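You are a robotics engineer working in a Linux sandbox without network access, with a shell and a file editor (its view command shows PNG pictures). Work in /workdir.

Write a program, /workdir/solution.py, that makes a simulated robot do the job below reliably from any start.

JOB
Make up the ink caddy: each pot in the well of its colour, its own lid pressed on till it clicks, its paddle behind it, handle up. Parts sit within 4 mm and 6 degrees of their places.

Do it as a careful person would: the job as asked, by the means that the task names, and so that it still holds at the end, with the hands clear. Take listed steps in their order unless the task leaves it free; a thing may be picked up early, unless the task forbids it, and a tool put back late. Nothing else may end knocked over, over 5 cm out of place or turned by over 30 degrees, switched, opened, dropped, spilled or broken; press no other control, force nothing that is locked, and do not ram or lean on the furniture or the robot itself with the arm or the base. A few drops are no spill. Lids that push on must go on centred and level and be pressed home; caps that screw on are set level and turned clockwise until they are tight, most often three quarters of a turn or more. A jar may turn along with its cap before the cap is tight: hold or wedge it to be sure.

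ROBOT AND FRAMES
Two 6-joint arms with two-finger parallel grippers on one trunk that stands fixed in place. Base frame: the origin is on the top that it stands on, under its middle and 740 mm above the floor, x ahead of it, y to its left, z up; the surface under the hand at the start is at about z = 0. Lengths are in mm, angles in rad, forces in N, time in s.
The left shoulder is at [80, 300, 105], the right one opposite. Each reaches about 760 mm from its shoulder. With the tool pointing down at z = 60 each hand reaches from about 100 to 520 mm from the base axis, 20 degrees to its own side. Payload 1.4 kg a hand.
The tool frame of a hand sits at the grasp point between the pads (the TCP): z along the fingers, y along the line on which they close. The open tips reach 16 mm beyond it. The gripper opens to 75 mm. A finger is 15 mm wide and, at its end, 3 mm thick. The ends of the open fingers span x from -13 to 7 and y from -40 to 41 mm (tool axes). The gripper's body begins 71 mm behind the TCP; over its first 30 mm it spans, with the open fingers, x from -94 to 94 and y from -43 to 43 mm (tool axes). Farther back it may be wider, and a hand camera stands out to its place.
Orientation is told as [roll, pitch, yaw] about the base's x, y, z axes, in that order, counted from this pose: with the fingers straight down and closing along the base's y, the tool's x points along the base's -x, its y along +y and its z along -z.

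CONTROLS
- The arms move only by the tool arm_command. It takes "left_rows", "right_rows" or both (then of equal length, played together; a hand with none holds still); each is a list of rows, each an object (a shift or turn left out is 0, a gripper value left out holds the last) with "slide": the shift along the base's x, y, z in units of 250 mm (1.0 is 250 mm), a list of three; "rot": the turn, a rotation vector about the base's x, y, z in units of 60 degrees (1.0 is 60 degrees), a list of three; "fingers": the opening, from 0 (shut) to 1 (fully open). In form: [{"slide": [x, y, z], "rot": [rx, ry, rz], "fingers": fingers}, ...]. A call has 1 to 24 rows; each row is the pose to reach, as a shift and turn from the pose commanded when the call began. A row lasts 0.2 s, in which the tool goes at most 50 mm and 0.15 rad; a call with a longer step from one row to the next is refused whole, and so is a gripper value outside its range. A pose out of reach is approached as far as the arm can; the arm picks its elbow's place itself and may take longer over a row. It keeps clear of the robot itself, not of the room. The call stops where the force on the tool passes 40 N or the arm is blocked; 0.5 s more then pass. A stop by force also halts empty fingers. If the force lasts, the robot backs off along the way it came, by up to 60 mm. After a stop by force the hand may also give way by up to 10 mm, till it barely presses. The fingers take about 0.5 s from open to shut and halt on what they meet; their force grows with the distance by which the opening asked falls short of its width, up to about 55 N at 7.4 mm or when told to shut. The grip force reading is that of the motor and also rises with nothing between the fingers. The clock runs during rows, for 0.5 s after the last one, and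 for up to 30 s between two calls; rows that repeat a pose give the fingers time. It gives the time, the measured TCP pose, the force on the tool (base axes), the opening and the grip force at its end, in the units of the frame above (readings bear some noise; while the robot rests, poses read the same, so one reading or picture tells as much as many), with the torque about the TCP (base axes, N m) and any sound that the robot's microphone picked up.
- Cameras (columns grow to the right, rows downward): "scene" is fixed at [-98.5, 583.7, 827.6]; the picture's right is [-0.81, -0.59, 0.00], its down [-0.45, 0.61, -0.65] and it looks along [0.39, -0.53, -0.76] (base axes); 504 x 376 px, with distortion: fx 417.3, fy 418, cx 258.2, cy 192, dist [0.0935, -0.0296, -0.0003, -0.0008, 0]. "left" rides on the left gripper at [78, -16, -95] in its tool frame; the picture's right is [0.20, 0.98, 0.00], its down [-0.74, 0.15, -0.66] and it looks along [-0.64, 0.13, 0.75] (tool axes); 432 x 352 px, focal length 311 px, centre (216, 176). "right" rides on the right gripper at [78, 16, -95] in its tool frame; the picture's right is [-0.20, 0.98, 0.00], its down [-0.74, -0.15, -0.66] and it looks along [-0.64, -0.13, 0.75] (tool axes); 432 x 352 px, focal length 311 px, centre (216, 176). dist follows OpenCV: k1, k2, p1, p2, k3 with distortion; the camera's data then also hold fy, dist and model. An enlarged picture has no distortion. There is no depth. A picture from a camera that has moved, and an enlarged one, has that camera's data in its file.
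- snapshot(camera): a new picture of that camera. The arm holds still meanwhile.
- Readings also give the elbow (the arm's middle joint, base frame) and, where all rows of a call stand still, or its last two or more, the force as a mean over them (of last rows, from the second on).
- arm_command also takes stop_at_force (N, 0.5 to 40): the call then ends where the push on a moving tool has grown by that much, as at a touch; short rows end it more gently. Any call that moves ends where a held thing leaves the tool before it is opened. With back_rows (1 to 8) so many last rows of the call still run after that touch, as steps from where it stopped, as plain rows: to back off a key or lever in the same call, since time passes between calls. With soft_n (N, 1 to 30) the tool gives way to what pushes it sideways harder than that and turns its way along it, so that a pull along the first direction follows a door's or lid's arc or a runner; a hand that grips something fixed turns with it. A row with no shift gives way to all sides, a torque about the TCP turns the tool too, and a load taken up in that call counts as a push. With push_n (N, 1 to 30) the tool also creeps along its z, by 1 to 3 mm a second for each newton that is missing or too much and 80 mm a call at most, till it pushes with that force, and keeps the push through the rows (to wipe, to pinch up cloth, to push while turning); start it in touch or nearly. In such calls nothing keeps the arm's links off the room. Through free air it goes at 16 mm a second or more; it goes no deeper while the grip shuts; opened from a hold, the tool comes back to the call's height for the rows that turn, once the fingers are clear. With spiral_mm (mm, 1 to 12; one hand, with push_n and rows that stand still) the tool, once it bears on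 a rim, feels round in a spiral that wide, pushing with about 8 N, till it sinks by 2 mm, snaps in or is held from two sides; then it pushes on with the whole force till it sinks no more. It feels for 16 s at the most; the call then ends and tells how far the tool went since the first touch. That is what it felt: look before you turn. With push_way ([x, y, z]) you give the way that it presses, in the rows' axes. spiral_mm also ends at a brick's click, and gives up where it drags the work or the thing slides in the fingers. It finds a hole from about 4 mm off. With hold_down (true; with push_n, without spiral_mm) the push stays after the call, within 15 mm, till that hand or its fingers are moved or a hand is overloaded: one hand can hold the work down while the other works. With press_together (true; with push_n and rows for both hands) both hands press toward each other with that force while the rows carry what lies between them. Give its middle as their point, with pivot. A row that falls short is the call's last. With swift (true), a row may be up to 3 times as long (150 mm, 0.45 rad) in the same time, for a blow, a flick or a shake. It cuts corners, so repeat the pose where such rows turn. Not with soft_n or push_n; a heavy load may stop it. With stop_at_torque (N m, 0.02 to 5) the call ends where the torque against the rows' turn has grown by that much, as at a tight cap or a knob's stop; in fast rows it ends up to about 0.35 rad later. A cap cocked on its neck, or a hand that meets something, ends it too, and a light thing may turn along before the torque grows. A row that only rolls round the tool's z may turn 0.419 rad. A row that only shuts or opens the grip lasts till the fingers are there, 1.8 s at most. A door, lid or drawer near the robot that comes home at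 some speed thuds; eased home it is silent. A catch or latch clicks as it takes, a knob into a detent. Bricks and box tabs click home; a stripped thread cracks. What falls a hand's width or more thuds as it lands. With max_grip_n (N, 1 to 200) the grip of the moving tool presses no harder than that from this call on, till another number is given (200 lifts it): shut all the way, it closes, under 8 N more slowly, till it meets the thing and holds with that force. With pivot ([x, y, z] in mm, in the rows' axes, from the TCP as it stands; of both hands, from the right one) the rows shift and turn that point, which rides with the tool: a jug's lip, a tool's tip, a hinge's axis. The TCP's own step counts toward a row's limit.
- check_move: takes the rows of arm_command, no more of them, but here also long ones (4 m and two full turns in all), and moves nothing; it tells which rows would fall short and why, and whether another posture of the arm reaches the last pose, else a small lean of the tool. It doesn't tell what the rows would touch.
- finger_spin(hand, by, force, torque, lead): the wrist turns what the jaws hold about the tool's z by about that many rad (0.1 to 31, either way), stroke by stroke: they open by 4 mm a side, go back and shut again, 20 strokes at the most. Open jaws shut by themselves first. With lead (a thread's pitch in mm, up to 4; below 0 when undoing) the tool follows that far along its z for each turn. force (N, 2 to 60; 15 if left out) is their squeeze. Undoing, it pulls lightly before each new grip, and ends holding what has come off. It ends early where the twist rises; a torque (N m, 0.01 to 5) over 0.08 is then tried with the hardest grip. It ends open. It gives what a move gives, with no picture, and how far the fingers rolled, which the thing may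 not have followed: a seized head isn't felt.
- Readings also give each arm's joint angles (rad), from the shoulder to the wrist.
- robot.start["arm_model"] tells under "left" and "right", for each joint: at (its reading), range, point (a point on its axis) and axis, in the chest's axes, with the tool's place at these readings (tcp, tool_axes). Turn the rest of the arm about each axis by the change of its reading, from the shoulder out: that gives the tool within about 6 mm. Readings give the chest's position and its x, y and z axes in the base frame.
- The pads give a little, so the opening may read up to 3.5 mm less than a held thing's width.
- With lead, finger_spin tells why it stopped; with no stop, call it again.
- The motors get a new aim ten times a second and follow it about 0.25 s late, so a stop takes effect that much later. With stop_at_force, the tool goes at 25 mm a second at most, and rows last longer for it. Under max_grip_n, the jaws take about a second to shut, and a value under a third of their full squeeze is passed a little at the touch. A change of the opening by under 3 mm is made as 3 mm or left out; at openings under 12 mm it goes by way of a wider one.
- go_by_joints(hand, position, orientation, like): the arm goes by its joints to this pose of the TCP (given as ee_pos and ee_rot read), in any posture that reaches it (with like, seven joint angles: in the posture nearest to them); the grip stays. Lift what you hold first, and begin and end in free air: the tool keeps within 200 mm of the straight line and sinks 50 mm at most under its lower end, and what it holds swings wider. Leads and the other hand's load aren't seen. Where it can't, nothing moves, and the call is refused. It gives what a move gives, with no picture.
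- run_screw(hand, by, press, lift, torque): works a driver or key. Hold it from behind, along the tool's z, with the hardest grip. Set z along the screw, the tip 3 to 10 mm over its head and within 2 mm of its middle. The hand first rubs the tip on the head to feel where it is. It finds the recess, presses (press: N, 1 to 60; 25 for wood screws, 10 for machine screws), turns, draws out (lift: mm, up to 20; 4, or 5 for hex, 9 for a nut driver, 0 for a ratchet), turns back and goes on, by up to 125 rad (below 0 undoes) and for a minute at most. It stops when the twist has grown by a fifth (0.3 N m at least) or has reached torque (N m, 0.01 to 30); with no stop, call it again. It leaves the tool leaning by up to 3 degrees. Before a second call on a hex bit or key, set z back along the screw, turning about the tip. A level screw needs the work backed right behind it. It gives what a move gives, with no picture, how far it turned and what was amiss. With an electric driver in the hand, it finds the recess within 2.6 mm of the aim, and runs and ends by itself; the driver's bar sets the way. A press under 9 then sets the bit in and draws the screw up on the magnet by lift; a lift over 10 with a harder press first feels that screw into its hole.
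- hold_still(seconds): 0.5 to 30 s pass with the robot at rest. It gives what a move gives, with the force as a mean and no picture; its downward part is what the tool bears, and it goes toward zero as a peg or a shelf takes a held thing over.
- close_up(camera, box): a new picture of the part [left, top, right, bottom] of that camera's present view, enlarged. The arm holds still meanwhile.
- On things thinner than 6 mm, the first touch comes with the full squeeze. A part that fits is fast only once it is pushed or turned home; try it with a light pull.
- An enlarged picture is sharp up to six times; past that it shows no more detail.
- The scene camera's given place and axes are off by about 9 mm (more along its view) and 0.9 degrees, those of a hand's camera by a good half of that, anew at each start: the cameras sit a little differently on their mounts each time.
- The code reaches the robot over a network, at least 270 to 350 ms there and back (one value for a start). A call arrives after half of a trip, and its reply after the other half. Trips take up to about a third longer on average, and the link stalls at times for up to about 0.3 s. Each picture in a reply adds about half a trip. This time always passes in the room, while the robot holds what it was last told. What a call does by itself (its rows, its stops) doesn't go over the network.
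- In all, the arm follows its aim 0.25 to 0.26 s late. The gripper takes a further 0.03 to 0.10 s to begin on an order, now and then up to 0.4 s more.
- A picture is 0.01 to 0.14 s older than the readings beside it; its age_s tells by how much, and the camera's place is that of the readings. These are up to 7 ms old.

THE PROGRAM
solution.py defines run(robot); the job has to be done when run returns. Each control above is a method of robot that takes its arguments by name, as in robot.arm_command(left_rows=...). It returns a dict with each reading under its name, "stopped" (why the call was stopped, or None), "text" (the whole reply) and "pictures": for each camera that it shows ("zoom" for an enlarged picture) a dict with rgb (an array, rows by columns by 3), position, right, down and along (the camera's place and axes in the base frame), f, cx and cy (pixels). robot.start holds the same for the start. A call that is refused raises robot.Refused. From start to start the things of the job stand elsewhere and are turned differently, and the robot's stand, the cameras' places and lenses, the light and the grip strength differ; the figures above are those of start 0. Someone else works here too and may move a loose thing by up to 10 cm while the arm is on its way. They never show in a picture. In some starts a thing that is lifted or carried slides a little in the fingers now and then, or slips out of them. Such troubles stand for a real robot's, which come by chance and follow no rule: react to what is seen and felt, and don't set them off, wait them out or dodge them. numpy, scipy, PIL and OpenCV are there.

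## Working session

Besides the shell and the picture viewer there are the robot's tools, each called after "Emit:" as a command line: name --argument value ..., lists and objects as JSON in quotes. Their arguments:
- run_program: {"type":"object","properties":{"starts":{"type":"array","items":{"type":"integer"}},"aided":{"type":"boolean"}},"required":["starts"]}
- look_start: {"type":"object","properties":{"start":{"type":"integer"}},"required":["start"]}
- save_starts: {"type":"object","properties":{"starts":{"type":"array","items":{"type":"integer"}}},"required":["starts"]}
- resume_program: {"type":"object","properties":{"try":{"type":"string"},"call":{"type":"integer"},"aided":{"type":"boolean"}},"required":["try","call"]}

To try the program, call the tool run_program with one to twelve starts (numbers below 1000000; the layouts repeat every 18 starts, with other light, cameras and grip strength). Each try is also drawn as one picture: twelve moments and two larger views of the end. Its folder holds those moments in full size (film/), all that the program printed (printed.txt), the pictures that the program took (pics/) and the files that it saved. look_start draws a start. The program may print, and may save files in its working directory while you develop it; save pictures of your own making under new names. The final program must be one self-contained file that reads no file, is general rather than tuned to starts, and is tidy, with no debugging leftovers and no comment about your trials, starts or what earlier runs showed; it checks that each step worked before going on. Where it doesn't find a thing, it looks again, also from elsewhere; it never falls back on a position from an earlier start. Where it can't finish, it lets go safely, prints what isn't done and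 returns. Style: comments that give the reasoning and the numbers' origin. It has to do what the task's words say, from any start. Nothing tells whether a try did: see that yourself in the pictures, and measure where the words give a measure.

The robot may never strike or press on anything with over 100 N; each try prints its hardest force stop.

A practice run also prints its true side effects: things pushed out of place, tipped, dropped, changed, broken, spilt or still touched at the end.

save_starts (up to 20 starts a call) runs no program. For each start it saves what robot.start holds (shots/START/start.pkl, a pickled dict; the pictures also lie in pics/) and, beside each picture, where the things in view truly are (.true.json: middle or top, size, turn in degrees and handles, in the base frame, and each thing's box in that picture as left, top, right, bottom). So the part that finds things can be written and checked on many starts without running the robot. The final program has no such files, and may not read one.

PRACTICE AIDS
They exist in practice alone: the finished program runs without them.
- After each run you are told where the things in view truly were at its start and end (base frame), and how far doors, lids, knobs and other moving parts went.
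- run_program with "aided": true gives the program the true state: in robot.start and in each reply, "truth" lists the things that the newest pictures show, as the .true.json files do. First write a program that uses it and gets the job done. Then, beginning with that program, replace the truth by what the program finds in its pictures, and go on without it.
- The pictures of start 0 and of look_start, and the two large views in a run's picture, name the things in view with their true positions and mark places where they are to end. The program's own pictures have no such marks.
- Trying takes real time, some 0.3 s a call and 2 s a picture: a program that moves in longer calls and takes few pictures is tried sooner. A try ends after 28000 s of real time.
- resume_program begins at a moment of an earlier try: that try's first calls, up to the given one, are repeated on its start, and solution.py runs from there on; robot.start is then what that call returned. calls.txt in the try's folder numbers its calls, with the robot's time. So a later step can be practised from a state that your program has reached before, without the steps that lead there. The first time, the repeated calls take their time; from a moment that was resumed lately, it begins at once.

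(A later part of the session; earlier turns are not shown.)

```bash
cd /workdir && cat src/c_view.py src/e_cell.py
```

```text
# ---------------------------------------------------------------- pictures

class View:
    """A picture with its camera's pose, and a mask of the pixels that nothing screens."""

    def __init__(self, picture, camera):
        self.rgb = cv2.GaussianBlur(picture["rgb"].astype(np.float32) / 255, (0, 0), 0.6)
        self.focal, self.centre = picture["f"], np.array([picture["cx"], picture["cy"]])
        self.camera, self.eye = camera, camera[:3, 3]
        self.open = np.ones(self.rgb.shape[:2], np.float32)
        self.colours = {}

    def pixels(self, points):
        local = (points - self.eye) @ self.camera[:3, :3]
        return self.focal * local[..., :2] / np.maximum(local[..., 2:], 5) + self.centre

    def screened(self, bodies):
        """This view without the pixels that these convex bodies cover."""
        view = copy.copy(self)
        view.open = self.open.copy()
        for body in bodies:
            if ((body - self.eye) @ self.camera[:3, 2]).max() > 5:
                corners = np.clip(self.pixels(body), -9000, 9000).astype(np.int32)
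                cv2.fillConvexPoly(view.open, cv2.convexHull(corners), 0)
        return view

    @staticmethod
    def sample(image, pixels):
        """The image's values at an array (n, m, 2) of pixels; 0 outside of it."""
        at = (pixels - 0.5).astype(np.float32)
        return cv2.remap(image, at[..., 0], at[..., 1], cv2.INTER_LINEAR)

    def shows(self, colour, points):
        """How far each group of points (an array n, m, 3) shows a colour, from 0 to 1."""
        if colour not in self.colours:
            usual = np.median(self.rgb[self.open >= self.open.max(), 1])
            self.colours[colour] = likeness(self.rgb, colour, usual).astype(np.float32)
        pixels = self.pixels(points)
        like, seen = self.sample(self.colours[colour], pixels), self.sample(self.open, pixels)
        # A point that is out of sight speaks neither for nor against it.
        return (seen * like + (1 - seen) * 0.5).mean(1)

    def resemblance(self, thing, places, yaws):
        """How well the colours fit the thing if it stands at each place, from 0 to 1."""
        forward, left = level(yaws)[:, None], level(yaws + np.pi / 2)[:, None]
        score = np.ones(len(places))
        for points, colour, present in thing.probes():
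            x, y, z = points[points[:, 2] > thing.sunk].T[:, :, None]
            colour = "deep black" if colour == "black" and not present else colour
            shown = self.shows(colour, places[:, None] + x * forward + y * left + z * UP)
            score *= shown if present else 1 - shown
        return score

    def candidates(self, thing, height):
        """The poses on a level at which the colours fit the thing best, from a 4 mm grid."""
        grid = np.stack(np.meshgrid(np.arange(60.0, 600, 4), np.arange(-660.0, 660, 4), [height]), -1)
        grid = grid[:, :, 0]
        found = []
        for yaw in rad(np.arange(0, 360, 6)) if isinstance(thing, (Caddy, Toppled)) else [None]:
            mark = thing.probes()[0 if yaw is None else 2][0].mean(0)
            inside = self.sample(self.open, self.pixels(grid + apply(upright(0, yaw or 0), mark))) > 0
            places = grid[inside]
            if len(places):
                yaws = bearing((self.eye - places).T) if yaw is None else np.full(len(places), yaw)
                score = np.zeros(inside.shape)
                score[inside] = self.resemblance(thing, places, yaws)
                peaks = ((score > 0.2) & (score == maximum_filter(score, 5)))[inside]
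                found += zip(score[inside][peaks], places[peaks], yaws[peaks])
        found.sort(key=lambda candidate: -candidate[0])
        return [upright(place, yaw) for _, place, yaw in found[:4]]

    def measure(self, edges, pose, reach):
        """Seeks each sample of a thing's edges across its projected line, `reach` pixels each way.

        Gives the pixels found, the lines' normals, which samples are in sight, and how strong an
        edge each has found, or 0.
        """
        points, along, inward, change = edges
        pixels = self.pixels(apply(pose, points))
        tangent = self.pixels(apply(pose, points + 0.1 * along)) - pixels
        tangent /= norm(tangent, axis=1, keepdims=True) + 1e-9
        normal = tangent[:, ::-1] * (1, -1)
        inside = self.pixels(apply(pose, points + 0.1 * inward)) - pixels
        normal *= np.sign((normal * inside).sum(1, keepdims=True))
        steps = np.arange(-reach - 2, reach + 2.01, 0.5)
        across = pixels[:, None] + steps[:, None] * normal[:, None]
        profile = np.mean([self.sample(self.rgb, across + k * tangent[:, None])
                           for k in (-1.5, -0.5, 0.5, 1.5)], axis=0)
        # The slope is taken relative to the brightness, so that it is the same in shade.
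        slope = 2 * gaussian_filter1d(profile, 1.2, axis=1, order=1)
        slope /= profile.mean(1, keepdims=True) + 0.05
        strength = np.where(change.any(1)[:, None], np.einsum("nsk,nk->ns", slope, change),
                            norm(slope, axis=2))
        clear = self.sample(self.open, across) > 0.99
        clear = clear[:, :-8] & clear[:, 8:]
        nearness = 1 - 0.6 * (steps[4:-4] / (reach + 1)) ** 2
        best = np.argmax(strength[:, 4:-4] * nearness * clear, axis=1) + 4
        before, peak, after = (strength[np.arange(len(best)), best + k] for k in (-1, 0, 1))
        vertex = np.clip((before - after) / np.minimum(before - 2 * peak + after, -1e-9) / 2, -1, 1)
        found = pixels + (steps[best] + vertex / 2)[:, None] * normal
        in_sight = clear[:, clear.shape[1] // 2]
        met = in_sight & (peak > 0.025) & (peak >= np.maximum(before, after))
        return found, normal, in_sight, peak * met


# What a fit goes by: a view, a function that gives edges for an eye, where on the fitted pose
# these edges sit, and by how many mm they may be off from there.
Source = collections.namedtuple("Source", "view edges at play", defaults=(0, 0))


class Fit:
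    """A pose fitted to the edges of its sources, which are sought `reach` mm round a guess.

    `spread` tells how far the pose may lie from the guess: mm along and rad about its own axes.
    `share` is the part of the edge samples in sight that were met and `count` their number. In
    `strength` faint edges, as of shadows and highlights, count for less. `doubt` is the covariance
    that is left of the six freedoms.
    """

    def __init__(self, sources, guess, spread, reach=4.0):
        shift, prior = np.zeros(6), np.diag(1 / np.square(spread))
        self.pose, self.doubt = guess, inv(prior)
        for stage, narrowing in enumerate((1, 1, 0.6, 0.4, 0.25, 0, 0)):
            if stage % 3 == 0:
                models = [edges(apply(inv(self.pose), view.eye) - at) for view, edges, at, _ in sources]
            found, soft, peaks, in_sight = [], [], [], 0
            for (view, _, at, play), (points, *ways) in zip(sources, models):
                points = points + at
                scale = view.focal / max(100, norm(view.eye - apply(self.pose, points.mean(0))))
                span = max(2, round((reach * narrowing + play) * scale))
                pixels, normal, seen, peak = view.measure([points, *ways], self.pose, span)
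                met = peak > 0
                found.append((view, points[met], pixels[met], normal[met]))
                soft += [max(0.5, span / 4, play * scale)] * met.sum()
                peaks += list(peak[met])
                in_sight += seen.sum()

            def misses(change):
                pose = guess @ frame(change[:3], change[3:])
                return np.concatenate([((view.pixels(apply(pose, points)) - pixels) * normal).sum(1)
                                       for view, points, pixels, normal in found])

            slope = np.array([misses(shift + 1e-4 * e) - misses(shift) for e in np.eye(6)]).T / 1e-4
            for _ in range(3):
                miss = misses(shift)
                # Cauchy weights. Neighbouring samples err alike, so four count as one.
                weight = 0.25 / (np.square(soft) + miss ** 2)
                self.doubt = inv(slope.T @ (slope * weight[:, None]) + prior)
                shift = shift - self.doubt @ (slope.T @ (weight * miss) + prior @ shift)
            self.pose = guess @ frame(shift[:3], shift[3:])
        self.count = int((np.abs(misses(shift)) < np.maximum(soft, 1.0)).sum())
        self.strength = np.minimum(peaks, 0.35) @ np.exp(-misses(shift) ** 2 / 2)
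        self.share = self.count / max(1, in_sight)
        self.visible = in_sight / sum(len(edges[0]) for edges in models)


# ---------------------------------------------------------------- seeing and getting about

CARRY = 80.0     # loads travel this high, over the pots on the board (61) and in the caddy (67)
CLEAR = 14.0     # the room kept on the way; the tool strays by about 6 mm
# How far a thing may seem to be from level and from its height, after calibration.
LEVEL, HEIGHT = 0.007, 1.5
ASKEW = (20, 20, 12, 0.06, 0.06, 0.1)   # how far the caddy may seem off in all six ways before it
# An arm covers its half of the table with looks at these distances and bearings from its foot,
# those straight ahead first. They lie so close because the fingers hide much of each picture.
SWEEP = sorted([(away, turn) for away, step in ((130, 40), (200, 25), (280, 20), (360, 10))
                for turn in range(-80, 81, 5) if turn % step == 0], key=lambda look: abs(look[1]))
BOUNDS = (110, -530), (450, 530)   # the corners of the free table; walls may stand close beyond


class Cell:
    """Both arms and what is known about the things on the table."""

    def __init__(self, robot):
        self.left, self.right = self.arms = Arm(robot, "left"), Arm(robot, "right")
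        self.pots, self.lids, self.paddles = ([kind(colour) for colour in COLOURS]
                                              for kind in (Pot, Lid, Paddle))
        self.parts = self.pots + self.lids + self.paddles
        self.caddy, self.row = Caddy(self.parts), 0.0
        self.toppled = {pot: Toppled(pot.colour) for pot in self.pots}

    def known(self, *besides):
        return [thing for thing in (self.caddy, *self.parts, *self.toppled.values())
                if thing.local is not None and thing not in besides]

    def fit(self, thing, view, guess, spread, reach=4.0, enlarged=()):
        """A fit of the thing to what the other parts leave in sight of it.

        The pots and lids in the caddy hide much of it, so their edges count as its own.
        """
        def supposed(other):
            if other is thing:
                return guess
            return supposed(other.carrier) @ other.local if isinstance(other.carrier, Thing) else other.pose

        def hides(other, member):
            near, far = (norm(apply(supposed(one), one.height / 2 * UP) - view.eye) for one in (other, member))
            return member is self.caddy or other.carrier in self.arms or near < far

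        sources = []
        for member, at in [(thing, 0), *(thing.cargo().values() if thing is self.caddy else ())]:
            screens = [apply(supposed(other), body) for other in self.known(member, self.caddy)
                       if hides(other, member) for body in other.bodies(1.5)]
            play = 0 if member is thing else 1.0
            sources += [Source(one.screened(screens), member.edges, at, play) for one in (view, *enlarged)]
        fit = Fit(sources, guess, spread, reach)
        if thing is self.caddy:
            fit.resemblance = 1.0
            fit.good = fit.count >= 40 and fit.share > 0.55
        else:
            yaw = yaw_of(fit.pose) if isinstance(thing, Toppled) else bearing(view.eye - fit.pose[:3, 3])
            fit.resemblance = sources[0].view.resemblance(thing, fit.pose[None, :3, 3], np.array([yaw]))[0]
            # Shade and glare spoil the colours; the edges must then fit all the better.
            needed = np.interp(fit.resemblance, (0, 0.1, 0.25, 1), (0.9, 0.7, 0.55, 0.4))
            fit.good = fit.count >= 20 and fit.share > needed
        return fit

    def fit_standing(self, thing, view, guess, floor=None, enlarged=()):
        """A fit of a thing that stands upright on a floor, which is the board or the table if not given."""
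        if isinstance(thing, Toppled):
            # Its colours tell its turn but roughly, and only its neck tells the mouth from the foot.
            guess = max((self.fit(thing, view, guess @ upright(0, turn), (15, 15, 8, LEVEL, LEVEL, 0.3), 7)
                         for turn in rad((0, 20, -20, 180, 200, 160))), key=lambda fit: fit.count).pose
        if floor is None:
            # Its size in the picture tells its height: 7 to 10 mm on a board, up to 5 on the table.
            guess = self.fit(thing, view, guess, (15, 15, 8, LEVEL, LEVEL, 1e-4)).pose
            floor = BOARD * (guess[2, 3] > (5 if thing.floor else 6.5))
        yaw, pitches, turns = yaw_of(guess), [0], (LEVEL, LEVEL, 0.05 if thing.turns else 1e-4)
        if isinstance(thing, Paddle):
            # It stands loosely, and leans to the front or the back by up to 0.07 rad.
            yaw, pitches, turns = self.row_yaw() if floor == BOARD else yaw, (0, 0.06, -0.06), (0.03, 0.05, 0.005)
        guess = upright((*guess[:2, 3], floor), yaw)
        fit = max((self.fit(thing, view, guess @ frame(turn=(0, pitch, 0)), (10, 10, HEIGHT, *turns), 4, enlarged)
                   for pitch in pitches), key=lambda fit: fit.count)
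        fit.floor = floor
        return fit

    def row_yaw(self):
        """The paddles stand edge to edge in a row, which tells their turn better than they do."""
        lips = [apply(paddle.pose, POCKET * UP) for paddle in self.known()
                if isinstance(paddle, Paddle) and not paddle.carrier]
        yaws = [wrap(bearing(one - other) - np.pi / 2, np.pi)
                for one, other in itertools.combinations(lips, 2) if norm(one - other) > 80]
        if len(yaws) > 2 and np.ptp(yaws) < 0.1:
            self.row = np.mean(yaws)
        return self.row

    def search_caddy(self, view):
        """The caddy's best fit anywhere in a view, or None.

        Its edges tell its whole pose, so this works before calibration too, when the table may
        seem 20 mm too high or too low.
        """
        fits = []
        for guess in (guess for z in (0.0, -20.0, 20.0) for guess in view.candidates(self.caddy, z)):
            for reach in (12, 7, 4):
                fit = self.fit(self.caddy, view, guess, ASKEW, reach)
                guess = fit.pose
            if fit.count >= 60 and fit.share > 0.6:
                fits.append(fit)
                if fit.share > 0.8:
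                    break
        return max(fits, key=lambda fit: fit.count, default=None)

    def search(self, thing, view):
        """The best fit of a part that stands on a board or on the table anywhere in a view, or None."""
        others, fits = self.known(thing), []
        free = view.screened([apply(other.pose, body) for other in others if isinstance(other, Pot)
                              for body in other.bodies(1.5)])
        for guess in free.candidates(thing, BOARD):
            fit = self.fit_standing(thing, view, guess, BOARD if isinstance(thing, Paddle) else None)
            middle = apply(fit.pose, [thing.height / 2 * UP])
            if (fit.good and fit.visible > 0.65 and fit.share * fit.resemblance > thing.proof
                    and all(other.distance(middle)[0] > thing.width / 4 for other in others)):
                fits.append(fit)
        return max(fits, key=lambda fit: fit.count, default=None)

    def locate_caddy(self, view, enlarged=()):
        """Brings the caddy's pose up to date, if the view shows it where it was or elsewhere."""
        # From one view to the next it may seem 8 mm off, which a wide search takes up first.
        rough = self.fit(self.caddy, view, self.caddy.pose, (10, 10, HEIGHT, LEVEL, LEVEL, 0.02), 12)
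        fit = max((self.fit_standing(self.caddy, view, guess, 0.0, enlarged)
                   for guess in (self.caddy.pose, rough.pose)), key=lambda fit: fit.count)
        if not fit.good:
            fit = self.search_caddy(view)
            fit = fit and self.fit_standing(self.caddy, view, fit.pose, 0.0, enlarged)
        if fit and fit.good:
            self.caddy.put(fit.pose)
        return fit and fit.good

    def locate(self, thing, view):
        """Brings a part's pose up to date, if the view shows it where it was or elsewhere."""
        count = 0
        if thing.local is not None:
            loose = not thing.carrier and not isinstance(thing, Paddle)
            fit = self.fit_standing(thing, view, thing.pose, None if loose else thing.floor)
            if fit.good:
                thing.put(fit.pose, thing.carrier)
                thing.floor, count = fit.floor, fit.count
                # A middling fit may have caught on the wrong edges, so a search gets its chance.
                if fit.share > 0.75 or thing.carrier:
                    return True
        sunk, thing.sunk = thing.sunk, POCKET if isinstance(thing, Paddle) else -1.0
        fit = self.search(thing, view)
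        if fit and fit.count > count:
            thing.put(fit.pose)
            thing.floor, count = fit.floor, fit.count
        else:
            thing.sunk = sunk
        return count > 0

    def locate_toppled(self, thing, view):
        """Whether a view shows that a pot, which has stood upright, now lies on its side."""
        if thing not in self.toppled or thing.local is None:
            return False
        stood, thing.carrier, thing.local = (thing.carrier, thing.local), None, None
        if not self.locate(self.toppled[thing], view):
            thing.carrier, thing.local = stood
        return thing.local is None

    def refresh(self, view, *besides):
        """Follows up the loose things that should be in full view, as they may have been moved."""
        for thing in self.known(self.caddy, *besides):
            corners = view.pixels(apply(thing.pose, np.vstack(thing.bodies())))
            if not thing.carrier and view.sample(view.open, corners[None]).mean() > 0.8:
                self.locate(thing, view)

    def hunt(self, things, first):
        """Looks for parts, round their last places and then everywhere; gives those not found."""
        def visits():
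            for shift in ((0, 0), (-70, 0), (0, 80), (0, -80), (70, 0)):
                for thing in self.known():
                    if thing in things:
                        spot = thing.pose[:2, 3] + shift
                        yield min(self.arms, key=lambda arm: norm(spot - arm.base[:2]) - 200 * (arm is first)), spot
            for arm, (away, turn) in itertools.product((first, self.other(first)), SWEEP):
                yield arm, (arm.base + away * level(rad(turn) * arm.outward))[:2]

        for view in self.views(visits()):
            if any(thing.carrier for thing in things):
                self.locate_caddy(view)
            self.refresh(view, *things)
            things = [thing for thing in things
                      if not self.locate(thing, view) and not self.locate_toppled(thing, view)]
            if not things:
                break
        return things

    def room(self, poses, points, *besides):
        """For each tool pose, how far points that ride on the tool stay from the things."""
        cloud = np.vstack([apply(pose, points) for pose in poses])
        gaps = [thing.distance(cloud) for thing in self.known(*besides)]
        return np.min(gaps + [np.full(len(cloud), 99.0)], axis=0).reshape(len(poses), -1).min(1)

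    def way(self, arm, goal):
        """The corners of the shortest way to a pose that is in reach and clear of all things, or None."""
        points = np.vstack([hand_points(opening) for opening in (arm.width, max(arm.width, arm.opening))])
        if arm.load:
            points = np.vstack([points] + [apply(arm.load.local, body) for body in arm.load.bodies(0, 5)])
        ends = start, goal = arm.aimed_pose, goal
        top, at_ends, best = max(start[2, 3], goal[2, 3]), self.room(ends, points, arm.load), (-np.inf, None)

        def routes():
            if abs(start[2, 3] - goal[2, 3]) < 45:
                yield []
            for rise, pull in sorted(itertools.product((0, 12, 25, 45, 70), (0, 40, 80)), key=sum):
                first, last = (arm.leaning(shifted(end, (top + rise - end[2, 3]) * UP - pull * level(yaw_of(end))))
                               for end in ends)
                if first is not None and last is not None:
                    yield [first, last]
                    # A straight way may pass too near to the arm's own foot or overwind its wrist.
                    middle = arm.true_pose((arm.solve(first) + arm.solve(last)) / 2)
                    yield [first, shifted(middle, (top + rise - middle[2, 3]) * UP), last]

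        for route in routes():
            corners = [start, *route, goal]
            poses = [pose for leg in zip(corners, corners[1:]) for pose in between(*leg, 10)]
            # Right over a thing that is taken or put down there is less room than on the way.
            wanted = [min([CLEAR] + [gap - 1 + 0.3 * norm(pose[:2, 3] - end[:2, 3])
                                     for gap, end in zip(at_ends, ends)]) for pose in poses]
            spare = (self.room(poses, points, arm.load) - wanted).min()
            if spare > best[0] and arm.postures(poses[::2]) is not None:
                best = spare, corners
                if spare >= -2:
                    break
        if best[0] < -6:
            return None
        return [corner for last, corner in zip(best[1], best[1][1:]) if len(between(last, corner, 3)) > 1] or [goal]

    def travel(self, arm, *goals):
        """Goes to the first of these poses to which there is a clear way."""
        for goal in goals:
            way = self.way(arm, goal)
            if way:
                return arm.move(way)
        raise Trouble(f"the {arm.side} hand has no clear way to {goals[-1][:3, 3].round()}")

    def approach(self, arm, pose):
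        """Goes to where the camera, which looks ahead, sees what is under a pose."""
        backed = [shifted(pose, up * UP - back * level(yaw_of(pose))) for back, up in ((45, 0), (45, 30), (25, 0))]
        self.travel(arm, *(goal for goal in backed if arm.solve(goal) is not None), pose)

    def other(self, arm):
        return self.right if arm is self.left else self.left

    def park(self, arm):
        place = np.array([210, 380 * arm.outward, 150])
        if norm(arm.pose[:3, 3] - place) > 30:
            self.travel(arm, tool_pose(place, arm.heading_to(place), rad(10)))

    def overlook(self, arm, spot):
        """A pose on high that has a spot of the table where the fingers leave the picture free.

        Near the arm's foot the hand can't stand back from the spot, so it leans back instead.
        """
        spot = np.array([*np.clip(spot, *BOUNDS), 150.0])
        heading = arm.heading_to(spot)
        for back, lean in ((70, 5), (45, 5), (110, 5), (150, 5), (20, -5), (0, -5), (-30, -5)):
            lean = lean_of(arm.pose) if arm.load else rad(lean)
            pose = arm.leaning(tool_pose(spot - back * level(heading), heading, lean))
            if pose is not None:
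                return pose
        return None

    def views(self, visits):
        """A view for each of these visits, an arm and a spot, that can be made."""
        for arm, spot in visits:
            self.park(self.other(arm))
            arm.opening = arm.opening if arm.load else FULL_OPENING
            pose = self.overlook(arm, spot)
            way = pose is not None and self.way(arm, pose)
            if way:
                arm.move(way)
                yield arm.view(arm.picture())

    def find_caddy(self, arm):
        """Looks all over the middle of the table for a view of at least three of its labels."""
        spots = itertools.product((90, 0, 180, -90), (330, 255, 180, 405))
        for view in self.views((arm, (x, y * arm.outward)) for y, x in spots):
            fit = self.search_caddy(view)
            if fit:
                return self.caddy.put(upright(fit.pose[:3, 3] * (1, 1, 0), yaw_of(fit.pose)))
        raise Trouble(f"the {arm.side} camera doesn't find the caddy")

    def calibrate(self, arm):
        """Learns an arm's errors from views of the caddy in which all joints stand differently."""
        for _ in range(3):
            self.find_caddy(arm)
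            middle, shots, sightings = self.caddy.pose[:3, 3], [], []
            # From the caddy's middle: back, to the arm's side, up; the turn off the arm's line; lean.
            for back, aside, up, turn, lean in ((60, 80, 150, 0, 5), (40, 50, 140, 40, 5), (80, 0, 115, 40, 25),
                                                (20, 40, 110, 0, 0), (20, -20, 110, 0, 20),
                                                (30, 30, 115, -35, 10), (90, 0, 115, 15, 0)):
                place = middle + (-back, aside * arm.outward, up)
                pose = arm.leaning(tool_pose(place, arm.heading_to(place) + arm.outward * rad(turn), rad(lean)))
                if pose is not None:
                    self.travel(arm, pose)
                    shots.append((arm.posture, arm.picture()))
            arm.find_fingers([picture for _, picture in shots[::2]])
            mount = arm.mount
            for posture, picture in shots:
                view = arm.view(picture, arm.true_pose(posture))
                fit = self.fit(self.caddy, view, self.caddy.pose, ASKEW, 7)
                fit = fit if fit.share > 0.8 else self.search_caddy(view)
                if fit:
                    sightings.append((posture, inv(view.camera) @ fit.pose, fit.doubt))
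                    pose, misses = arm.calibrate(sightings, fit.pose, mount)
                    self.caddy.put(pose)
            # The sightings don't agree if the caddy has been moved meanwhile.
            if len(sightings) >= 5 and misses.max() < 2.5:
                return misses
        raise Trouble(f"the {arm.side} arm's views of the caddy don't agree")

    def survey(self):
        """Calibrates the arms and finds the parts."""
        for arm in self.arms:
            arm.move([arm.leaning(shifted(arm.pose, 30 * UP))])   # over the tops of the paddles
        self.calibrate(self.left)
        self.hunt(self.pots, self.left)
        seen = self.caddy.pose
        self.calibrate(self.right)
        # Each arm's readings are shifted by up to 15 mm; the caddy ties the right ones to the left.
        gap = seen @ inv(self.caddy.pose)
        if norm(seen[:3, 3] - self.caddy.pose[:3, 3]) < 45 and abs(yaw_of(gap)) < rad(3):
            self.right.stance, self.right.pose = gap @ self.right.stance, gap @ self.right.pose
            self.caddy.put(seen)
        self.hunt(self.paddles + self.lids, self.right)
```

```bash
cd /workdir && cat src/f_job.py
```

```text
# ---------------------------------------------------------------- the job

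GAP = 10.0     # a load is lined up this far over the mouth that it is to enter
STEADY = 480   # farther from its foot than this, an arm lands a millimetre or two off
# Leaning gives reach, and lifts the fingers' base over the paddles. Past 30 degrees the fingers
# hide a paddle's blade from the camera.
LEANS = rad([10, 14, 18, 22, 26, 30, 5, 0])
TURNS = rad(sorted(range(-90, 91, 10), key=abs))   # how the hand may turn on a round thing
AMPLE = 10.0   # more room than this round the hand gains nothing


class Berth:
    """A place for a thing, on a carrier or on the table, that takes in `depth` mm of it."""

    def __init__(self, carrier, place, depth, yaw=np.pi / 2):
        self.carrier, self.local, self.depth = carrier, upright(place, yaw), depth

    @property
    def pose(self):
        return self.carrier.pose @ self.local if self.carrier else self.local

    def take(self, thing):
        thing.carrier, thing.local = self.carrier, self.local
        thing.floor = self.local[2, 3] + (self.carrier.floor if self.carrier else 0)
        thing.sunk = self.depth if self.depth and not isinstance(thing, Lid) else -1.0


def grip_on(thing, lean):
    """The tool's pose in the frame of the thing that it takes.

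    The pads' lowest corner stands 5 mm short of the thing's axis, so that they bear on a line.
    """
    pose = tool_pose((0, 0, 0), 0.0, lean)
    return shifted(pose, (-5, 0, thing.tips) - apply(pose, (7, 0, 16)))


def hold_of(arm):
    """The tool's pose in the frame of its load's berth.

    The tool keeps its lean for as long as that leaves the load within its slant of upright.
    """
    held, slant = inv(arm.load.local), arm.load.slant
    return frame(turn=(0, np.clip(lean_of(held) - lean_of(arm.aimed_pose), -slant, slant), 0)) @ held


class Job(Cell):
    """The steps of the job.

    `origin` is where the last load was taken from, and `felt` how far its foot is from the camera,
    once a touch has told that.
    """

    def __init__(self, robot):
        super().__init__(robot)
        self.failures, self.clicked, self.setbacks = (Trouble, robot.Refused), set(), collections.Counter()
        self.origin = self.felt = None

    def berth(self, thing):
        caddy = self.caddy
        x = caddy.station(thing.colour)
        if isinstance(thing, Pot):
            return Berth(caddy, (x, caddy.WELL_Y, caddy.DECK - caddy.WELL), caddy.WELL)
        if isinstance(thing, Lid):
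            return Berth(self.pots[self.lids.index(thing)], (0, 0, 41), 11.0)
        return Berth(caddy, (x, caddy.SLOT_Y, caddy.RAIL - caddy.SLOT), caddy.SLOT)

    def is_home(self, thing):
        """Whether a part is in its berth, which then holds it to within 2 mm and 4 degrees."""
        berth = self.berth(thing)
        return (thing.carrier is berth.carrier and norm((thing.local - berth.local)[:3, 3]) < 9
                and (thing in self.clicked or not isinstance(thing, Lid)))

    def access(self, arm, thing, pose, grip):
        """The best heading from which the hand reaches a thing at a pose, and the room it leaves.

        Room is what is left to the things round about, and nearness to the arm's own limits is
        counted as lack of room. A rad of turn off the arm's line is worth 3 mm of it.
        """
        place, line = pose[:3, 3], arm.heading_to(pose[:3, 3])
        own = [part for part in self.known(self.caddy) if norm(part.pose[:2, 3] - place[:2]) < 10]
        points, merit, best = hand_points(thing.width + 16), -np.inf, (None, -np.inf)
        for turn in [wrap(yaw_of(pose) - line, np.pi)] if thing.turns else TURNS:
            if AMPLE - 3 * abs(turn) <= merit:
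                break
            way = [upright((*place[:2], z), line + turn) @ grip for z in np.linspace(place[2], CARRY, 5)]
            ends = [arm.solve(tool, spare=-0.05) for tool in way[::4]]
            if all(end is not None for end in ends):
                room = min(np.interp(min(map(arm.leeway, ends)), (-0.05, 0.06, 0.1), (-3, 2, AMPLE)),
                           self.room(way, points, self.caddy, thing, *own).min())
                if room - 3 * abs(turn) > merit:
                    merit, best = room - 3 * abs(turn), (line + turn, room)
        return best

    def lean_for(self, arm, thing, *poses):
        """The best lean with which an arm holds a thing at all these poses, and the least room.

        A rad off the usual lean is worth 10 mm of room, and each go that has failed with it 2 mm.
        """
        merit, best = -np.inf, (None, -np.inf)
        for lean in LEANS:
            cost = 10 * abs(lean - LEANS[0]) + 2 * self.setbacks[thing, arm, lean]
            if AMPLE - cost > merit:
                rooms = [self.access(arm, thing, pose, grip_on(thing, lean))[1] for pose in poses]
                # The tightest place counts most.
                if np.mean(rooms + [min(rooms)] * 2) - cost > merit:
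                    merit, best = np.mean(rooms + [min(rooms)] * 2) - cost, (lean, min(rooms))
        return best

    def relays(self, thing):
        """Places at which one arm can leave a thing for the other: free slots, or the table."""
        if isinstance(thing, Paddle):
            slots = [self.berth(paddle) for paddle in self.paddles]
            return [slot for slot in slots if self.room([slot.pose], [20 * UP], self.caddy, thing)[0] > 15]
        spots = [Berth(None, (x, y, 0), 0.0) for x in (190, 170, 150, 380) for y in (0, -50, 50)]
        return [spot for spot in spots if self.room([spot.pose], [10 * UP], thing)[0] > 70]

    def route(self, thing, berth):
        """The arm that takes the thing next, its lean, and where it puts the thing.

        A plan has one leg, or a leg for each arm if that spares them a long stretch.
        """
        def effort(plan):
            stretch = max(arm.reach(end.pose) for arm, *ends in plan for end in ends)
            return max(stretch, STEADY), len(plan), stretch

        plans = [[(arm, thing, berth)] for arm in self.arms]
        plans += [[(arm, thing, relay), (self.other(arm), relay, berth)] for relay in self.relays(thing)
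                  if norm((relay.pose - thing.pose)[:2, 3]) > 20 for arm in self.arms]
        most, best = -1.0, None
        for plan in sorted(plans, key=effort):
            leans, rooms = zip(*(self.lean_for(arm, thing, start.pose, stop.pose) for arm, start, stop in plan))
            if min(rooms) > most:
                most, best = min(rooms), (plan[0][0], leans[0], plan[0][2])
            if most >= 2:
                break
        if not best:
            raise Trouble(f"the arms can't take the {thing} to its place")
        return best

    def pick(self, arm, thing, lean):
        """Looks at a part from afar and from close by, takes it, and lifts it."""
        self.park(self.other(arm))
        grip, arm.opening = grip_on(thing, lean), thing.width + 18

        def tool(lift=0.0):
            # A paddle leans in its holder, so its handle counts, not its foot.
            x, y, _ = apply(thing.pose, (thing.tips + 10) * UP)
            return upright((x, y, thing.pose[2, 3] + lift), heading) @ grip

        def stays():
            planned, view = tool(), arm.view(arm.picture())
            if thing.carrier:
                self.locate_caddy(view)
            self.refresh(view, thing)
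            if not self.locate(thing, view):
                raise Trouble(f"the {thing} isn't seen where it was")
            return norm(tool()[:3, 3] - planned[:3, 3]) < 12

        clear = thing.height - thing.tips + 10
        for _ in range(3):
            heading, room = self.access(arm, thing, thing.pose, grip)
            if room < -2:
                raise Trouble(f"the {arm.side} hand can't get at the {thing}")
            self.approach(arm, tool(CARRY - thing.floor))
            if stays():
                arm.move([tool(max(clear, CARRY - thing.floor)), tool(clear)], 14)
                if stays():
                    break
        else:
            raise Trouble(f"the {thing} doesn't stay in place")
        if norm(arm.pose[:2, 3] - tool()[:2, 3]) > 2:
            arm.settle(tool(clear), (0, 0, 0), 1.5)
        arm.move([tool()], 8, 2.5)
        # A paddle that is held fast wedges in its holder; held lightly, it gives way to it.
        arm.grip(0.0, 8 if isinstance(thing, Paddle) else 200)
        # The pads give, so the opening reads up to 3.5 mm less than the thing's width.
        if not -5 < arm.width - thing.width < 3:
            arm.grip(thing.width + 18)
            arm.move([tool(clear)], 8)
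            raise Trouble(f"the {arm.side} hand has missed the {thing}")
        self.origin = Berth(thing.carrier, thing.local[:3, 3], max(0, thing.sunk), yaw_of(thing.local))
        held = inv(shifted(grip, (arm.pose - tool())[2, 3] * UP))
        arm.load, thing.carrier, thing.local, thing.sunk, self.felt = thing, arm, held, -1.0, None
        self.lift(arm)

    def lift(self, arm):
        """Draws the load straight out of its berth and raises it to the height for carrying."""
        arm.resync()
        thing, start = arm.load, arm.aimed_pose
        arm.move([shifted(start, (self.origin.depth + 6) * UP)], 6)
        if isinstance(thing, Paddle):
            arm.grip(0.0)
            # If the holder has come up with it, none of the blade's lower part is seen.
            blade = apply(thing.pose, list(itertools.product([-2], (-4, 0, 4), (17, 20, 23))))
            if arm.view(arm.picture()).shows(HUE[thing.colour], blade[None])[0] < 0.25:
                arm.move([start], 6)
                self.release(arm, self.origin)
                raise Trouble(f"the {thing} doesn't come out of its holder")
        arm.move([shifted(start, (CARRY - thing.floor) * UP)], 12)

    def sight_load(self, arm, view, enlarged):
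        """Measures how the thing sits in the hand. The pads fix its side and roll, little else."""
        thing, pivot = arm.load, frame((arm.load.tips + 8) * UP)
        swing = thing.slant if thing.turns else thing.slant / 2
        best = self.fit(thing, view, thing.pose, (4, 0.7, 4, 0.012, swing, 0.005), 3, enlarged)
        # It may have slid or swung in the fingers; that is believed if it fits clearly better.
        if thing.turns or best.share < 0.85:
            enough = 1.1 * best.strength
            for drop, pitch in itertools.product((0, -4, 4, 8, 12), (0, 0.08, -0.08)):
                guess = shifted(thing.pose @ pivot @ frame(turn=(0, pitch, 0)) @ inv(pivot), -drop * UP)
                fit = self.fit(thing, view, guess, (5, 0.7, 5, 0.012, 0.1, 0.005), 4, enlarged)
                if fit.strength > enough:
                    best, enough = fit, fit.strength
        if best.share < 0.5 or best.count < 18:
            raise Trouble(f"the {thing} isn't seen in the {arm.side} hand")
        ray = best.pose[:3, 3] - view.eye
        thing.put(shifted(best.pose, ray * (self.felt / norm(ray) - 1)) if self.felt else best.pose, arm)
        return best

    def sight(self, arm, berth):
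        """Measures the load and its berth in the same picture; tells whether the berth is seen."""
        thing, view, enlarged = arm.load, arm.view(arm.picture()), []
        if isinstance(thing, Paddle):
            # Only its width tells how far off the blade is, and that takes an enlarged picture.
            enlarged = [arm.view(arm.picture(apply(thing.pose, [-12 * UP, 50 * UP])))]
        self.sight_load(arm, view, enlarged)
        if berth.carrier and not self.locate_caddy(view, enlarged):
            return False
        if isinstance(berth.carrier, Pot):
            # The lid hides most of its pot, which has less than a millimetre of play in the well.
            pot, middle = berth.carrier, self.berth(berth.carrier).pose
            fit = self.fit(pot, view, middle, (0.8, 0.8, 0.2, 0.003, 0.003, 1e-4), 2)
            pot.put(fit.pose if fit.share > 0.6 else middle, self.caddy)
        return True

    def place(self, arm, berth):
        """Carries the load to a berth, lines it up by sight, puts it in and lets go."""
        thing = arm.load

        def tool(lift, nudge=0.0):
            return upright(berth.pose[:3, 3] + lift * UP + nudge * level(heading), heading) @ hold_of(arm)

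        # A picture tells least about the way along the line of sight, so further goes shift that way.
        hover, nudges = berth.depth + GAP, [0, 0, 1.5, -1.5]
        for _ in range(6):
            heading, room = self.access(arm, thing, berth.pose, hold_of(arm))
            if room < -4:
                raise Trouble(f"the {arm.side} hand can't reach the place for the {thing}")
            planned, high = berth.pose[:3, 3], CARRY - berth.pose[2, 3]
            self.approach(arm, tool(high))
            if not self.sight(arm, berth):
                self.find_caddy(arm)
                continue
            if norm(berth.pose[:3, 3] - planned) > 12:
                continue
            if thing.turns:
                heading += wrap(yaw_of(berth.pose) - heading, np.pi)
            arm.move([tool(high), tool(hover + 12)], 12)
            for _ in range(4):
                arm.settle(tool(hover, nudges[0]), thing.local[:3, 3], 0.6)
                seen = self.sight(arm, berth)
                miss = norm((arm.pose - tool(hover, nudges[0]))[:2] @ thing.local[:, 3])
                if not seen or miss > 12 or miss < 0.8 and tilt_of(thing.pose) < thing.slant + rad(1):
                    break
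            if seen and miss < 2:
                if self.insert(arm, berth):
                    return self.release(arm, berth)
                nudges.append(nudges.pop(0))
            arm.move([shifted(arm.aimed_pose, (CARRY - apply(arm.aimed_pose, thing.local[:3, 3])[2]) * UP)], 8)
        raise Trouble(f"the {thing} doesn't go into its place")

    def insert(self, arm, berth):
        """Lowers the lined-up load straight into its berth; tells whether it has gone home.

        The arm is soft, about 0.55 N for each mm that it is held up, and that sets the force.
        """
        thing, start, height = arm.load, arm.aimed_pose, (arm.load.pose - berth.pose)[2, 3]
        arm.clicked = False

        def lower(depth, step):
            arm.glide([shifted(start, -(height + depth) * UP)], step)
            return (thing.pose - berth.pose)[2, 3]

        if berth.depth and lower(10 - 0.6 * berth.depth, 3) > 0.6 * berth.depth and not arm.clicked:
            print(f"the {thing} has met the rim of its place")
            if thing.turns:
                # Its foot is where the camera's ray meets the rim, or the chamfer just under that.
                eye, rim = apply(arm.pose, arm.mount[:3, 3]), berth.pose[2, 3] + berth.depth - 0.5
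                self.felt = norm(eye - thing.pose[:3, 3]) * (eye[2] - rim) / (eye[2] - thing.pose[2, 3])
            return False
        if not isinstance(berth.carrier, Pot):
            return lower(3, 3) < 4 or lower(12, 3) < 4
        # A lid clicks at about 12 N; 49 mm give a good twice that.
        for depth in range(13, 50, 4):
            if not arm.clicked:
                lower(depth, 1.5)
        if arm.clicked:
            self.clicked.add(thing)
        return arm.clicked

    def release(self, arm, berth):
        thing, held, arm.load = arm.load, arm.pose, None
        berth.take(thing)
        arm.play([arm.posture] * 2)   # so that the hand doesn't drop as it opens
        arm.grip(thing.width + 10)
        arm.move([shifted(held, (thing.height - thing.tips + 12) * UP)], 8)

    def let_go(self):
        """Puts a load back where it was taken, or at a relay; failing that, down where the hand is."""
        for arm in filter(lambda arm: arm.load, self.arms):
            # The holders on the board aren't measured, so a paddle can't find its way back into one.
            for berth in ([] if arm.load.turns else [self.origin]) + self.relays(arm.load):
                if arm.load in self.parts:
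                    self.attempt(self.place, arm, berth)
            if arm.load:
                self.attempt(arm.glide, [shifted(arm.aimed_pose, -arm.load.pose[2, 3] * UP)], 3, stop_at_force=8)
            if arm.load:
                self.attempt(self.release, arm, Berth(None, arm.load.pose[:3, 3], 0.0))

    def attempt(self, step, *args, **options):
        """Does a step; tells whether it has worked, and prints why not."""
        try:
            step(*args, **options)
        except self.failures as failure:
            print(failure)
            return False
        return True

    def carry(self, thing, arm, lean, stop):
        try:
            self.pick(arm, thing, lean)
            self.place(arm, stop)
        except Slip:
            # Over a berth it has most likely dropped into that; the next look will tell.
            for berth in (self.origin, stop):
                if norm((thing.pose - berth.pose)[:2, 3]) < 10:
                    berth.take(thing)
            raise

    def stand_up(self, arm, pot):
        """Takes a toppled pot to a free spot and tips it up there, or first lays it there to suit.

        The hand clears the table from 20 degrees of lean back to 48 forward. That leaves the pot
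        22 degrees from upright, and from up to 38 it rights itself. Its mouth has to point ahead.
        """
        lying = self.toppled[pot]
        ahead = level(yaw_of(lying.pose)) @ level(arm.heading_to(lying.pose[:3, 3])) > 0
        tipping = ahead and self.access(arm, lying, lying.pose, grip_on(lying, rad(-20)))[1] > 2
        lean = rad(-20) if tipping else self.lean_for(arm, lying, lying.pose)[0] or 0.0
        held, goals = inv(grip_on(lying, lean)), []
        # The wrist turns by up to 118 degrees; 105 bring a mouth that points back round to ahead.
        for x, y, turn in itertools.product((200, 180, 160), (90, 50, 120), (0, -25, 25) if ahead else (105, -105)):
            spot = np.array([x, y * arm.outward, 0])
            goal = tool_pose(spot, arm.heading_to(spot) + rad(turn), rad(48) if tipping else lean)
            goal[2, 3] -= apply(goal @ held, lying.bodies()[0])[:, 2].min()
            if arm.solve(goal) is not None and arm.solve(shifted(goal, CARRY * UP)) is not None:
                # The pot needs 30 mm to rock in, and the hand room to take it again.
                points = np.vstack([hand_points(FULL_OPENING), apply(held, lying.bodies(20)[0])])
                goals.append((min(25, self.room([goal], points, lying)[0]), goal))
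        room, goal = max(goals, key=lambda goal: goal[0], default=(0, None))
        if room < 5:
            raise Trouble(f"there is no room to set the {pot} upright")
        self.pick(arm, lying, lean)
        self.travel(arm, shifted(goal, CARRY * UP))
        arm.move([shifted(goal, 10 * UP)], 10)
        arm.glide([goal], 3)
        self.release(arm, Berth(None, (*goal[:2, 3], 0), 0.0))

    def check(self, things, arm):
        """Looks where parts are. Those that are home sit more exactly than a picture tells."""
        for thing in self.hunt(things, arm):
            print(f"the {thing} isn't found")
            thing.carrier = thing.local = None
        for thing in filter(self.is_home, things):
            self.berth(thing).take(thing)

    def bring(self, thing):
        """Takes a part to its place. After each go, good or bad, a look tells where it is."""
        for _ in range(8):
            lying = self.toppled.get(thing)
            if lying in self.known():
                arm = min(self.arms, key=lambda arm: arm.reach(lying.pose))
                self.attempt(self.stand_up, arm, thing)
                self.let_go()
                thing.put(lying.pose)
                thing.floor, lying.local = lying.floor, None
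            elif thing.local is None or self.is_home(thing):
                return
            else:
                arm, lean, stop = self.route(thing, self.berth(thing))
                if not self.attempt(self.carry, thing, arm, lean, stop):
                    self.setbacks[thing, arm, lean] += 1
                    self.let_go()
            self.check([thing], arm)

    def work(self):
        """Pots, then lids, then paddles, as on the leaflet; then a look at the whole.

        The farthest places come first: their parts may need a halt on the way, in a free slot.
        """
        for things, arm in ((self.pots, self.left), (self.lids, self.right), (self.paddles, self.right)):
            pairs = sorted(zip(things, self.pots), key=lambda pair: -arm.reach(self.berth(pair[1]).pose))
            for thing, pot in pairs:
                if things is not self.lids or self.is_home(pot):
                    self.attempt(self.bring, thing)
        bare = [pot for pot, lid in zip(self.pots, self.lids) if lid.carrier is not pot]
        self.check(bare + self.lids + self.paddles, self.right)

    def undone(self):
        return [thing for thing in self.parts if not self.is_home(thing)]


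def run(robot):
    job = Job(robot)
    if job.attempt(job.survey):
        for _ in range(2):
            if job.undone():
                job.attempt(job.work)
    job.let_go()
    for arm in job.arms:
        job.attempt(job.park, arm)
    undone = ", ".join(map(str, job.undone()))
    print(f"not done: {undone}" if undone else "the caddy is made up")
```

```bash
cd /workdir && cat t42.py; echo ------; cat dev7.py; echo -----; cat dev6.py; echo ------; cat mock2.py; echo -----; cat build.py
```

```text
from mock import *
Mock.Refused=ValueError
import sys
for n in map(int,sys.argv[1:]):
  r=Mock(n);c=Job(r);r.attach(c);T=truth(n);out=[]
  for a in c.arms: a.move([a.leaning(shifted(a.pose,30*UP))])
  for t in [c.caddy]+c.parts:
    P=tpose(t,T)
    if P is not None: t.put(P);t.floor=P[2,3]
  c.sight=c.locate=c.locate_caddy=lambda *a:True;c.refresh=lambda *a:None
  for a in c.arms:
        a.view=lambda *k:None
        def grip(o,s=0,a=a,g=a.grip): g(o);a.width=max(a.width,45)
        a.grip=grip
        def read(r,a=a,g=a.read): g(r);a.width=max(a.width,a.load.width if a.load else 0)
        a.read=read
  rel=c.release;L=[]
  def release(a,b): L[:]=[a.pose.copy()];rel(a,b)
  c.release=release
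  for pot in c.pots:
    if pot.local is None: continue
    P0=pot.local;ly=c.toppled[pot];o=pot.colour[:3]
    for yaw in range(0,360,60):
        pot.local=None;ly.put(upright(P0[:3,3],rad(yaw+7*n)));ly.floor=9;a=c.left;k=''
        try:
          for go in range(4):
            ahead=level(yaw_of(ly.pose))@level(a.heading_to(ly.pose[:3,3]))>0
            c.stand_up(a,pot);c.park(a)
            if lean_of(L[0])>rad(40): k+='T';break
            k+='l';ly.put(upright(ly.pose[:3,3],yaw_of(L[0])+(0 if ahead else np.pi)))
        except Trouble as e: k+='!'+str(e)[:40];a.load=None
        o+=' '+k
    ly.local=ly.carrier=None;pot.local=P0;out.append(o)
  print(n,' | '.join(out))
------
spy_on(Job,'stand_up',lambda s,o,a,p:print(f'  stood #{SPY[0].n}',p,a.side,'lean',np.degrees(lean_of(a.pose)).round()))
def run(robot):
    job=begin(robot);arm=job.left
    try:
        job.survey();rng=np.random.default_rng(int(abs(robot.start['left_ee_pos'][0])*10))
        for pot in sorted(job.pots,key=lambda p:arm.reach(p.pose)):
            for _ in range(50):
                ahead=rng.random()<.5;l0,l1=(rad(30),rad(-22)) if ahead else (0,rad(50))
                spot=pot.pose[:3,3]*(1,1,0) if rng.random()<.6 else np.array([rng.uniform(170,220),rng.uniform(-30,120),0])
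                g=tool_pose(spot,arm.heading_to(spot)+rng.uniform(-1.5,1.5),l1);pot2=g@inv(grip_on(pot,l0))
                g[2,3]+=(9 if spot[1]>150 else 0)+8-apply(pot2,pot.bodies()[0])[:,2].min()
                if arm.solve(g) is not None and arm.solve(shifted(g,70*UP)) is not None and job.room([g],hand_points(60),pot)[0]>12 and job.access(arm,pot,pot.pose,grip_on(pot,l0))[1]>2: break
            else: print('no topple',pot);continue
            print('## topple',pot,'ahead',ahead,spot,np.degrees(yaw_of(g)).round())
            def topple():
                job.pick(arm,pot,l0);job.travel(arm,shifted(g,70*UP));arm.move([g],8);job.release(arm,Berth(None,spot,0.))
            job.attempt(topple);job.let_go();job.check([pot],arm)
            job.attempt(job.bring,pot);print('## home',job.is_home(pot),SPY[0].n)
        job.park(arm)
    except BaseException: traceback.print_exc(file=OUT)
    print('END',SPY[0].n);flush()
-----
_run=run
_Job=Job
def run(robot):
    global Job
    job=begin(robot);Job=lambda r:job
    try: _run(SPY[0])
    except BaseException: traceback.print_exc(file=OUT)
    print('END',SPY[0].n);flush()
------
from mock import *
Mock.Refused=ValueError
import sys,time
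for n in (map(int,sys.argv[1:]) if sys.argv[1:] else range(18)):
    r=Mock(n);c=Job(r);r.attach(c);T=truth(n);t0=time.time()
    for a in c.arms: a.move([a.leaning(shifted(a.pose,30*UP))])
    for t in [c.caddy]+c.parts:
        P=tpose(t,T)
        if P is None: continue
        t.put(P);t.floor=P[2,3]
        if isinstance(t,Paddle): t.sunk=29
    c.sight=c.locate=c.locate_caddy=lambda *a:True;c.refresh=lambda *a:None
    def ins(a,b,i=c.insert): r=i(a,b);c.clicked.add(a.load);return True
    c.insert=ins;c.check=lambda *a:None
    for a in c.arms:
        a.view=lambda *k:type("V",(),dict(shows=lambda *a:[1]))()
        def grip(o,s=0,a=a,g=a.grip): g(o);a.width=max(a.width,cur.width)
        a.grip=grip
        def read(r,a=a,g=a.read): g(r);a.width=max(a.width,a.load.width if a.load else 0)
        a.read=read
    out=[];route=c.route
    def rt(t,b):
        x=route(t,b);out[-1]+=f" {x[0].side[0]}{np.degrees(x[1]):.0f}";return x
    c.route=rt
    for group,arm in ((c.pots,c.left),(c.lids,c.right),(c.paddles,c.right)):
        for cur in sorted(group,key=lambda t:-norm(c.berth(c.pots[COLOURS.index(t.colour)]).pose[:3,3]-arm.base)):
            if cur.local is None or isinstance(cur,Lid) and c.berth(cur).carrier.carrier is None: continue
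            out.append(cur.colour[:3])
            try: c.bring(cur)
            except Trouble as e:
                out[-1]+=f' !!{e}'
                for a in c.arms: a.load=None
                cur.put(c.berth(cur).pose,c.berth(cur).carrier)
        out.append('\n')
    print(n,c.caddy.pose[:2,3],r.calls,r.rows,round(time.time()-t0),'\n',','.join(out))
-----
import sys,glob
parts=[open(f).read() for f in sorted(glob.glob('/workdir/src/*.py'))]
text=''.join(parts)
open('/workdir/core.py','w').write(text)
for extra in sys.argv[1:]: text+='\n\n'+open(extra).read()
open('/workdir/solution.py','w').write(text)
print(text.count('\n'),'lines')
```

```bash
cd /workdir && python3 build.py && time python3 t42.py 2 4 && cat mock.py
```

```text
1627 lines
2 blu llll llll !the left hand has no clear way to [210.  lT lT llll | yel llll T lT lT lT llll | red llll llll !the left hand has no clear way to [210.  lT lT llll | whi llll llll lT lT lT llll | bla llll llll lT lT lT llll
4 blu llll llll lT !the left hand has no clear way to [210.  lT llll | yel llll T lT lT lT llll | red llll llll lT lT lT llll | whi llll lT lT !the left hand has no clear way to [210.  T llll | bla llll llll lT lT lT llll
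from core import *
import pickle,json,glob
np.set_printoptions(suppress=True,precision=2,linewidth=200)
class Mock:
    def __init__(s,n):
        s.start=pickle.load(open(f'/workdir/shots/{n}/start.pkl','rb'));s.r=dict(s.start);s.calls=0;s.rows=0
    def attach(s,c):
        s.arms={a.side:a for a in c.arms};s.cmd={a.side:a.command.copy() for a in c.arms};s.q={a.side:a.posture.copy() for a in c.arms}
    def arm_command(s,**k):
        side='left' if 'left_rows' in k else 'right';a=s.arms[side];C=s.cmd[side];last=C;s.calls+=1
        for row in k[side+'_rows']:
            P=frame(C[:3,3]+250*np.array(row['slide']),np.array(row['rot'])*np.pi/3)@shifted(C,-C[:3,3]);s.rows+=1
            assert norm(P[:3,3]-last[:3,3])<50 and norm(turn_of(P@inv(last)))<.15
            last=P;q=a.inverse(P,s.q[side]+1e-3)
            assert q is not None,('unreachable row',side,P[:3,3])
            s.q[side]=np.clip(s.q[side],q-LAG,q+LAG)
        s.cmd[side]=last;T=a.forward(s.q[side])
        s.r[side+'_ee_pos']=T[:3,3];s.r[side+'_ee_rot']=Rotation.from_matrix((T@frame(turn=(0,np.pi,0)))[:3,:3]).as_euler('xyz')
        s.r[side+'_joint angles']=np.insert(s.q[side],2,0);s.r[side+'_gripper_width']=75*row['fingers'];s.r['stopped']=None
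        return dict(s.r)
    def snapshot(s,camera): return s.start
def truth(n):
    out={}
    for f in glob.glob(f'/workdir/shots/{n}/pics/*.true.json'):
        for t in json.load(open(f))['things']: out[t['name']]=t
    return out
def tname(t): return 'ink caddy' if isinstance(t,Caddy) else t.colour+{Pot:' ink pot',Lid:' pot lid',Paddle:' ink paddle'}[type(t)]
def tpose(t,T):
    x=T.get(tname(t))
    return x and upright((*x['centre'][:2],x['foot_top_z'][0]),rad(x['yaw'])+(np.pi/2 if isinstance(t,Paddle) else 0))
if __name__=='__main__':
  for n in range(18):
    r=Mock(n);c=Cell(r);r.attach(c);T=truth(n)
    for a in c.arms: a.move(a.leaning(shifted(a.pose,30*UP)))
    for a in c.arms: c.park(a)
    class F: pose=tpose(c.caddy,T);share=.9;doubt=np.eye(6)*1e-6
    c.search=c.fit=lambda *a:F
    for a in c.arms:
        a.find_fingers=lambda p:None;a.calibrate=lambda s,p:(p,len(s))
        print(c.calibrate(a),end=' ')
        for spot in ((200,0),(300,300),(380,330),(300,430),(380,450),(230,300)): c.overlook(a,(spot[0],spot[1]*a.outward))
        c.park(a)
    print(n,r.calls,r.rows,len(T))
real	1m35.614s
user	1m47.441s
sys	0m0.249s
```

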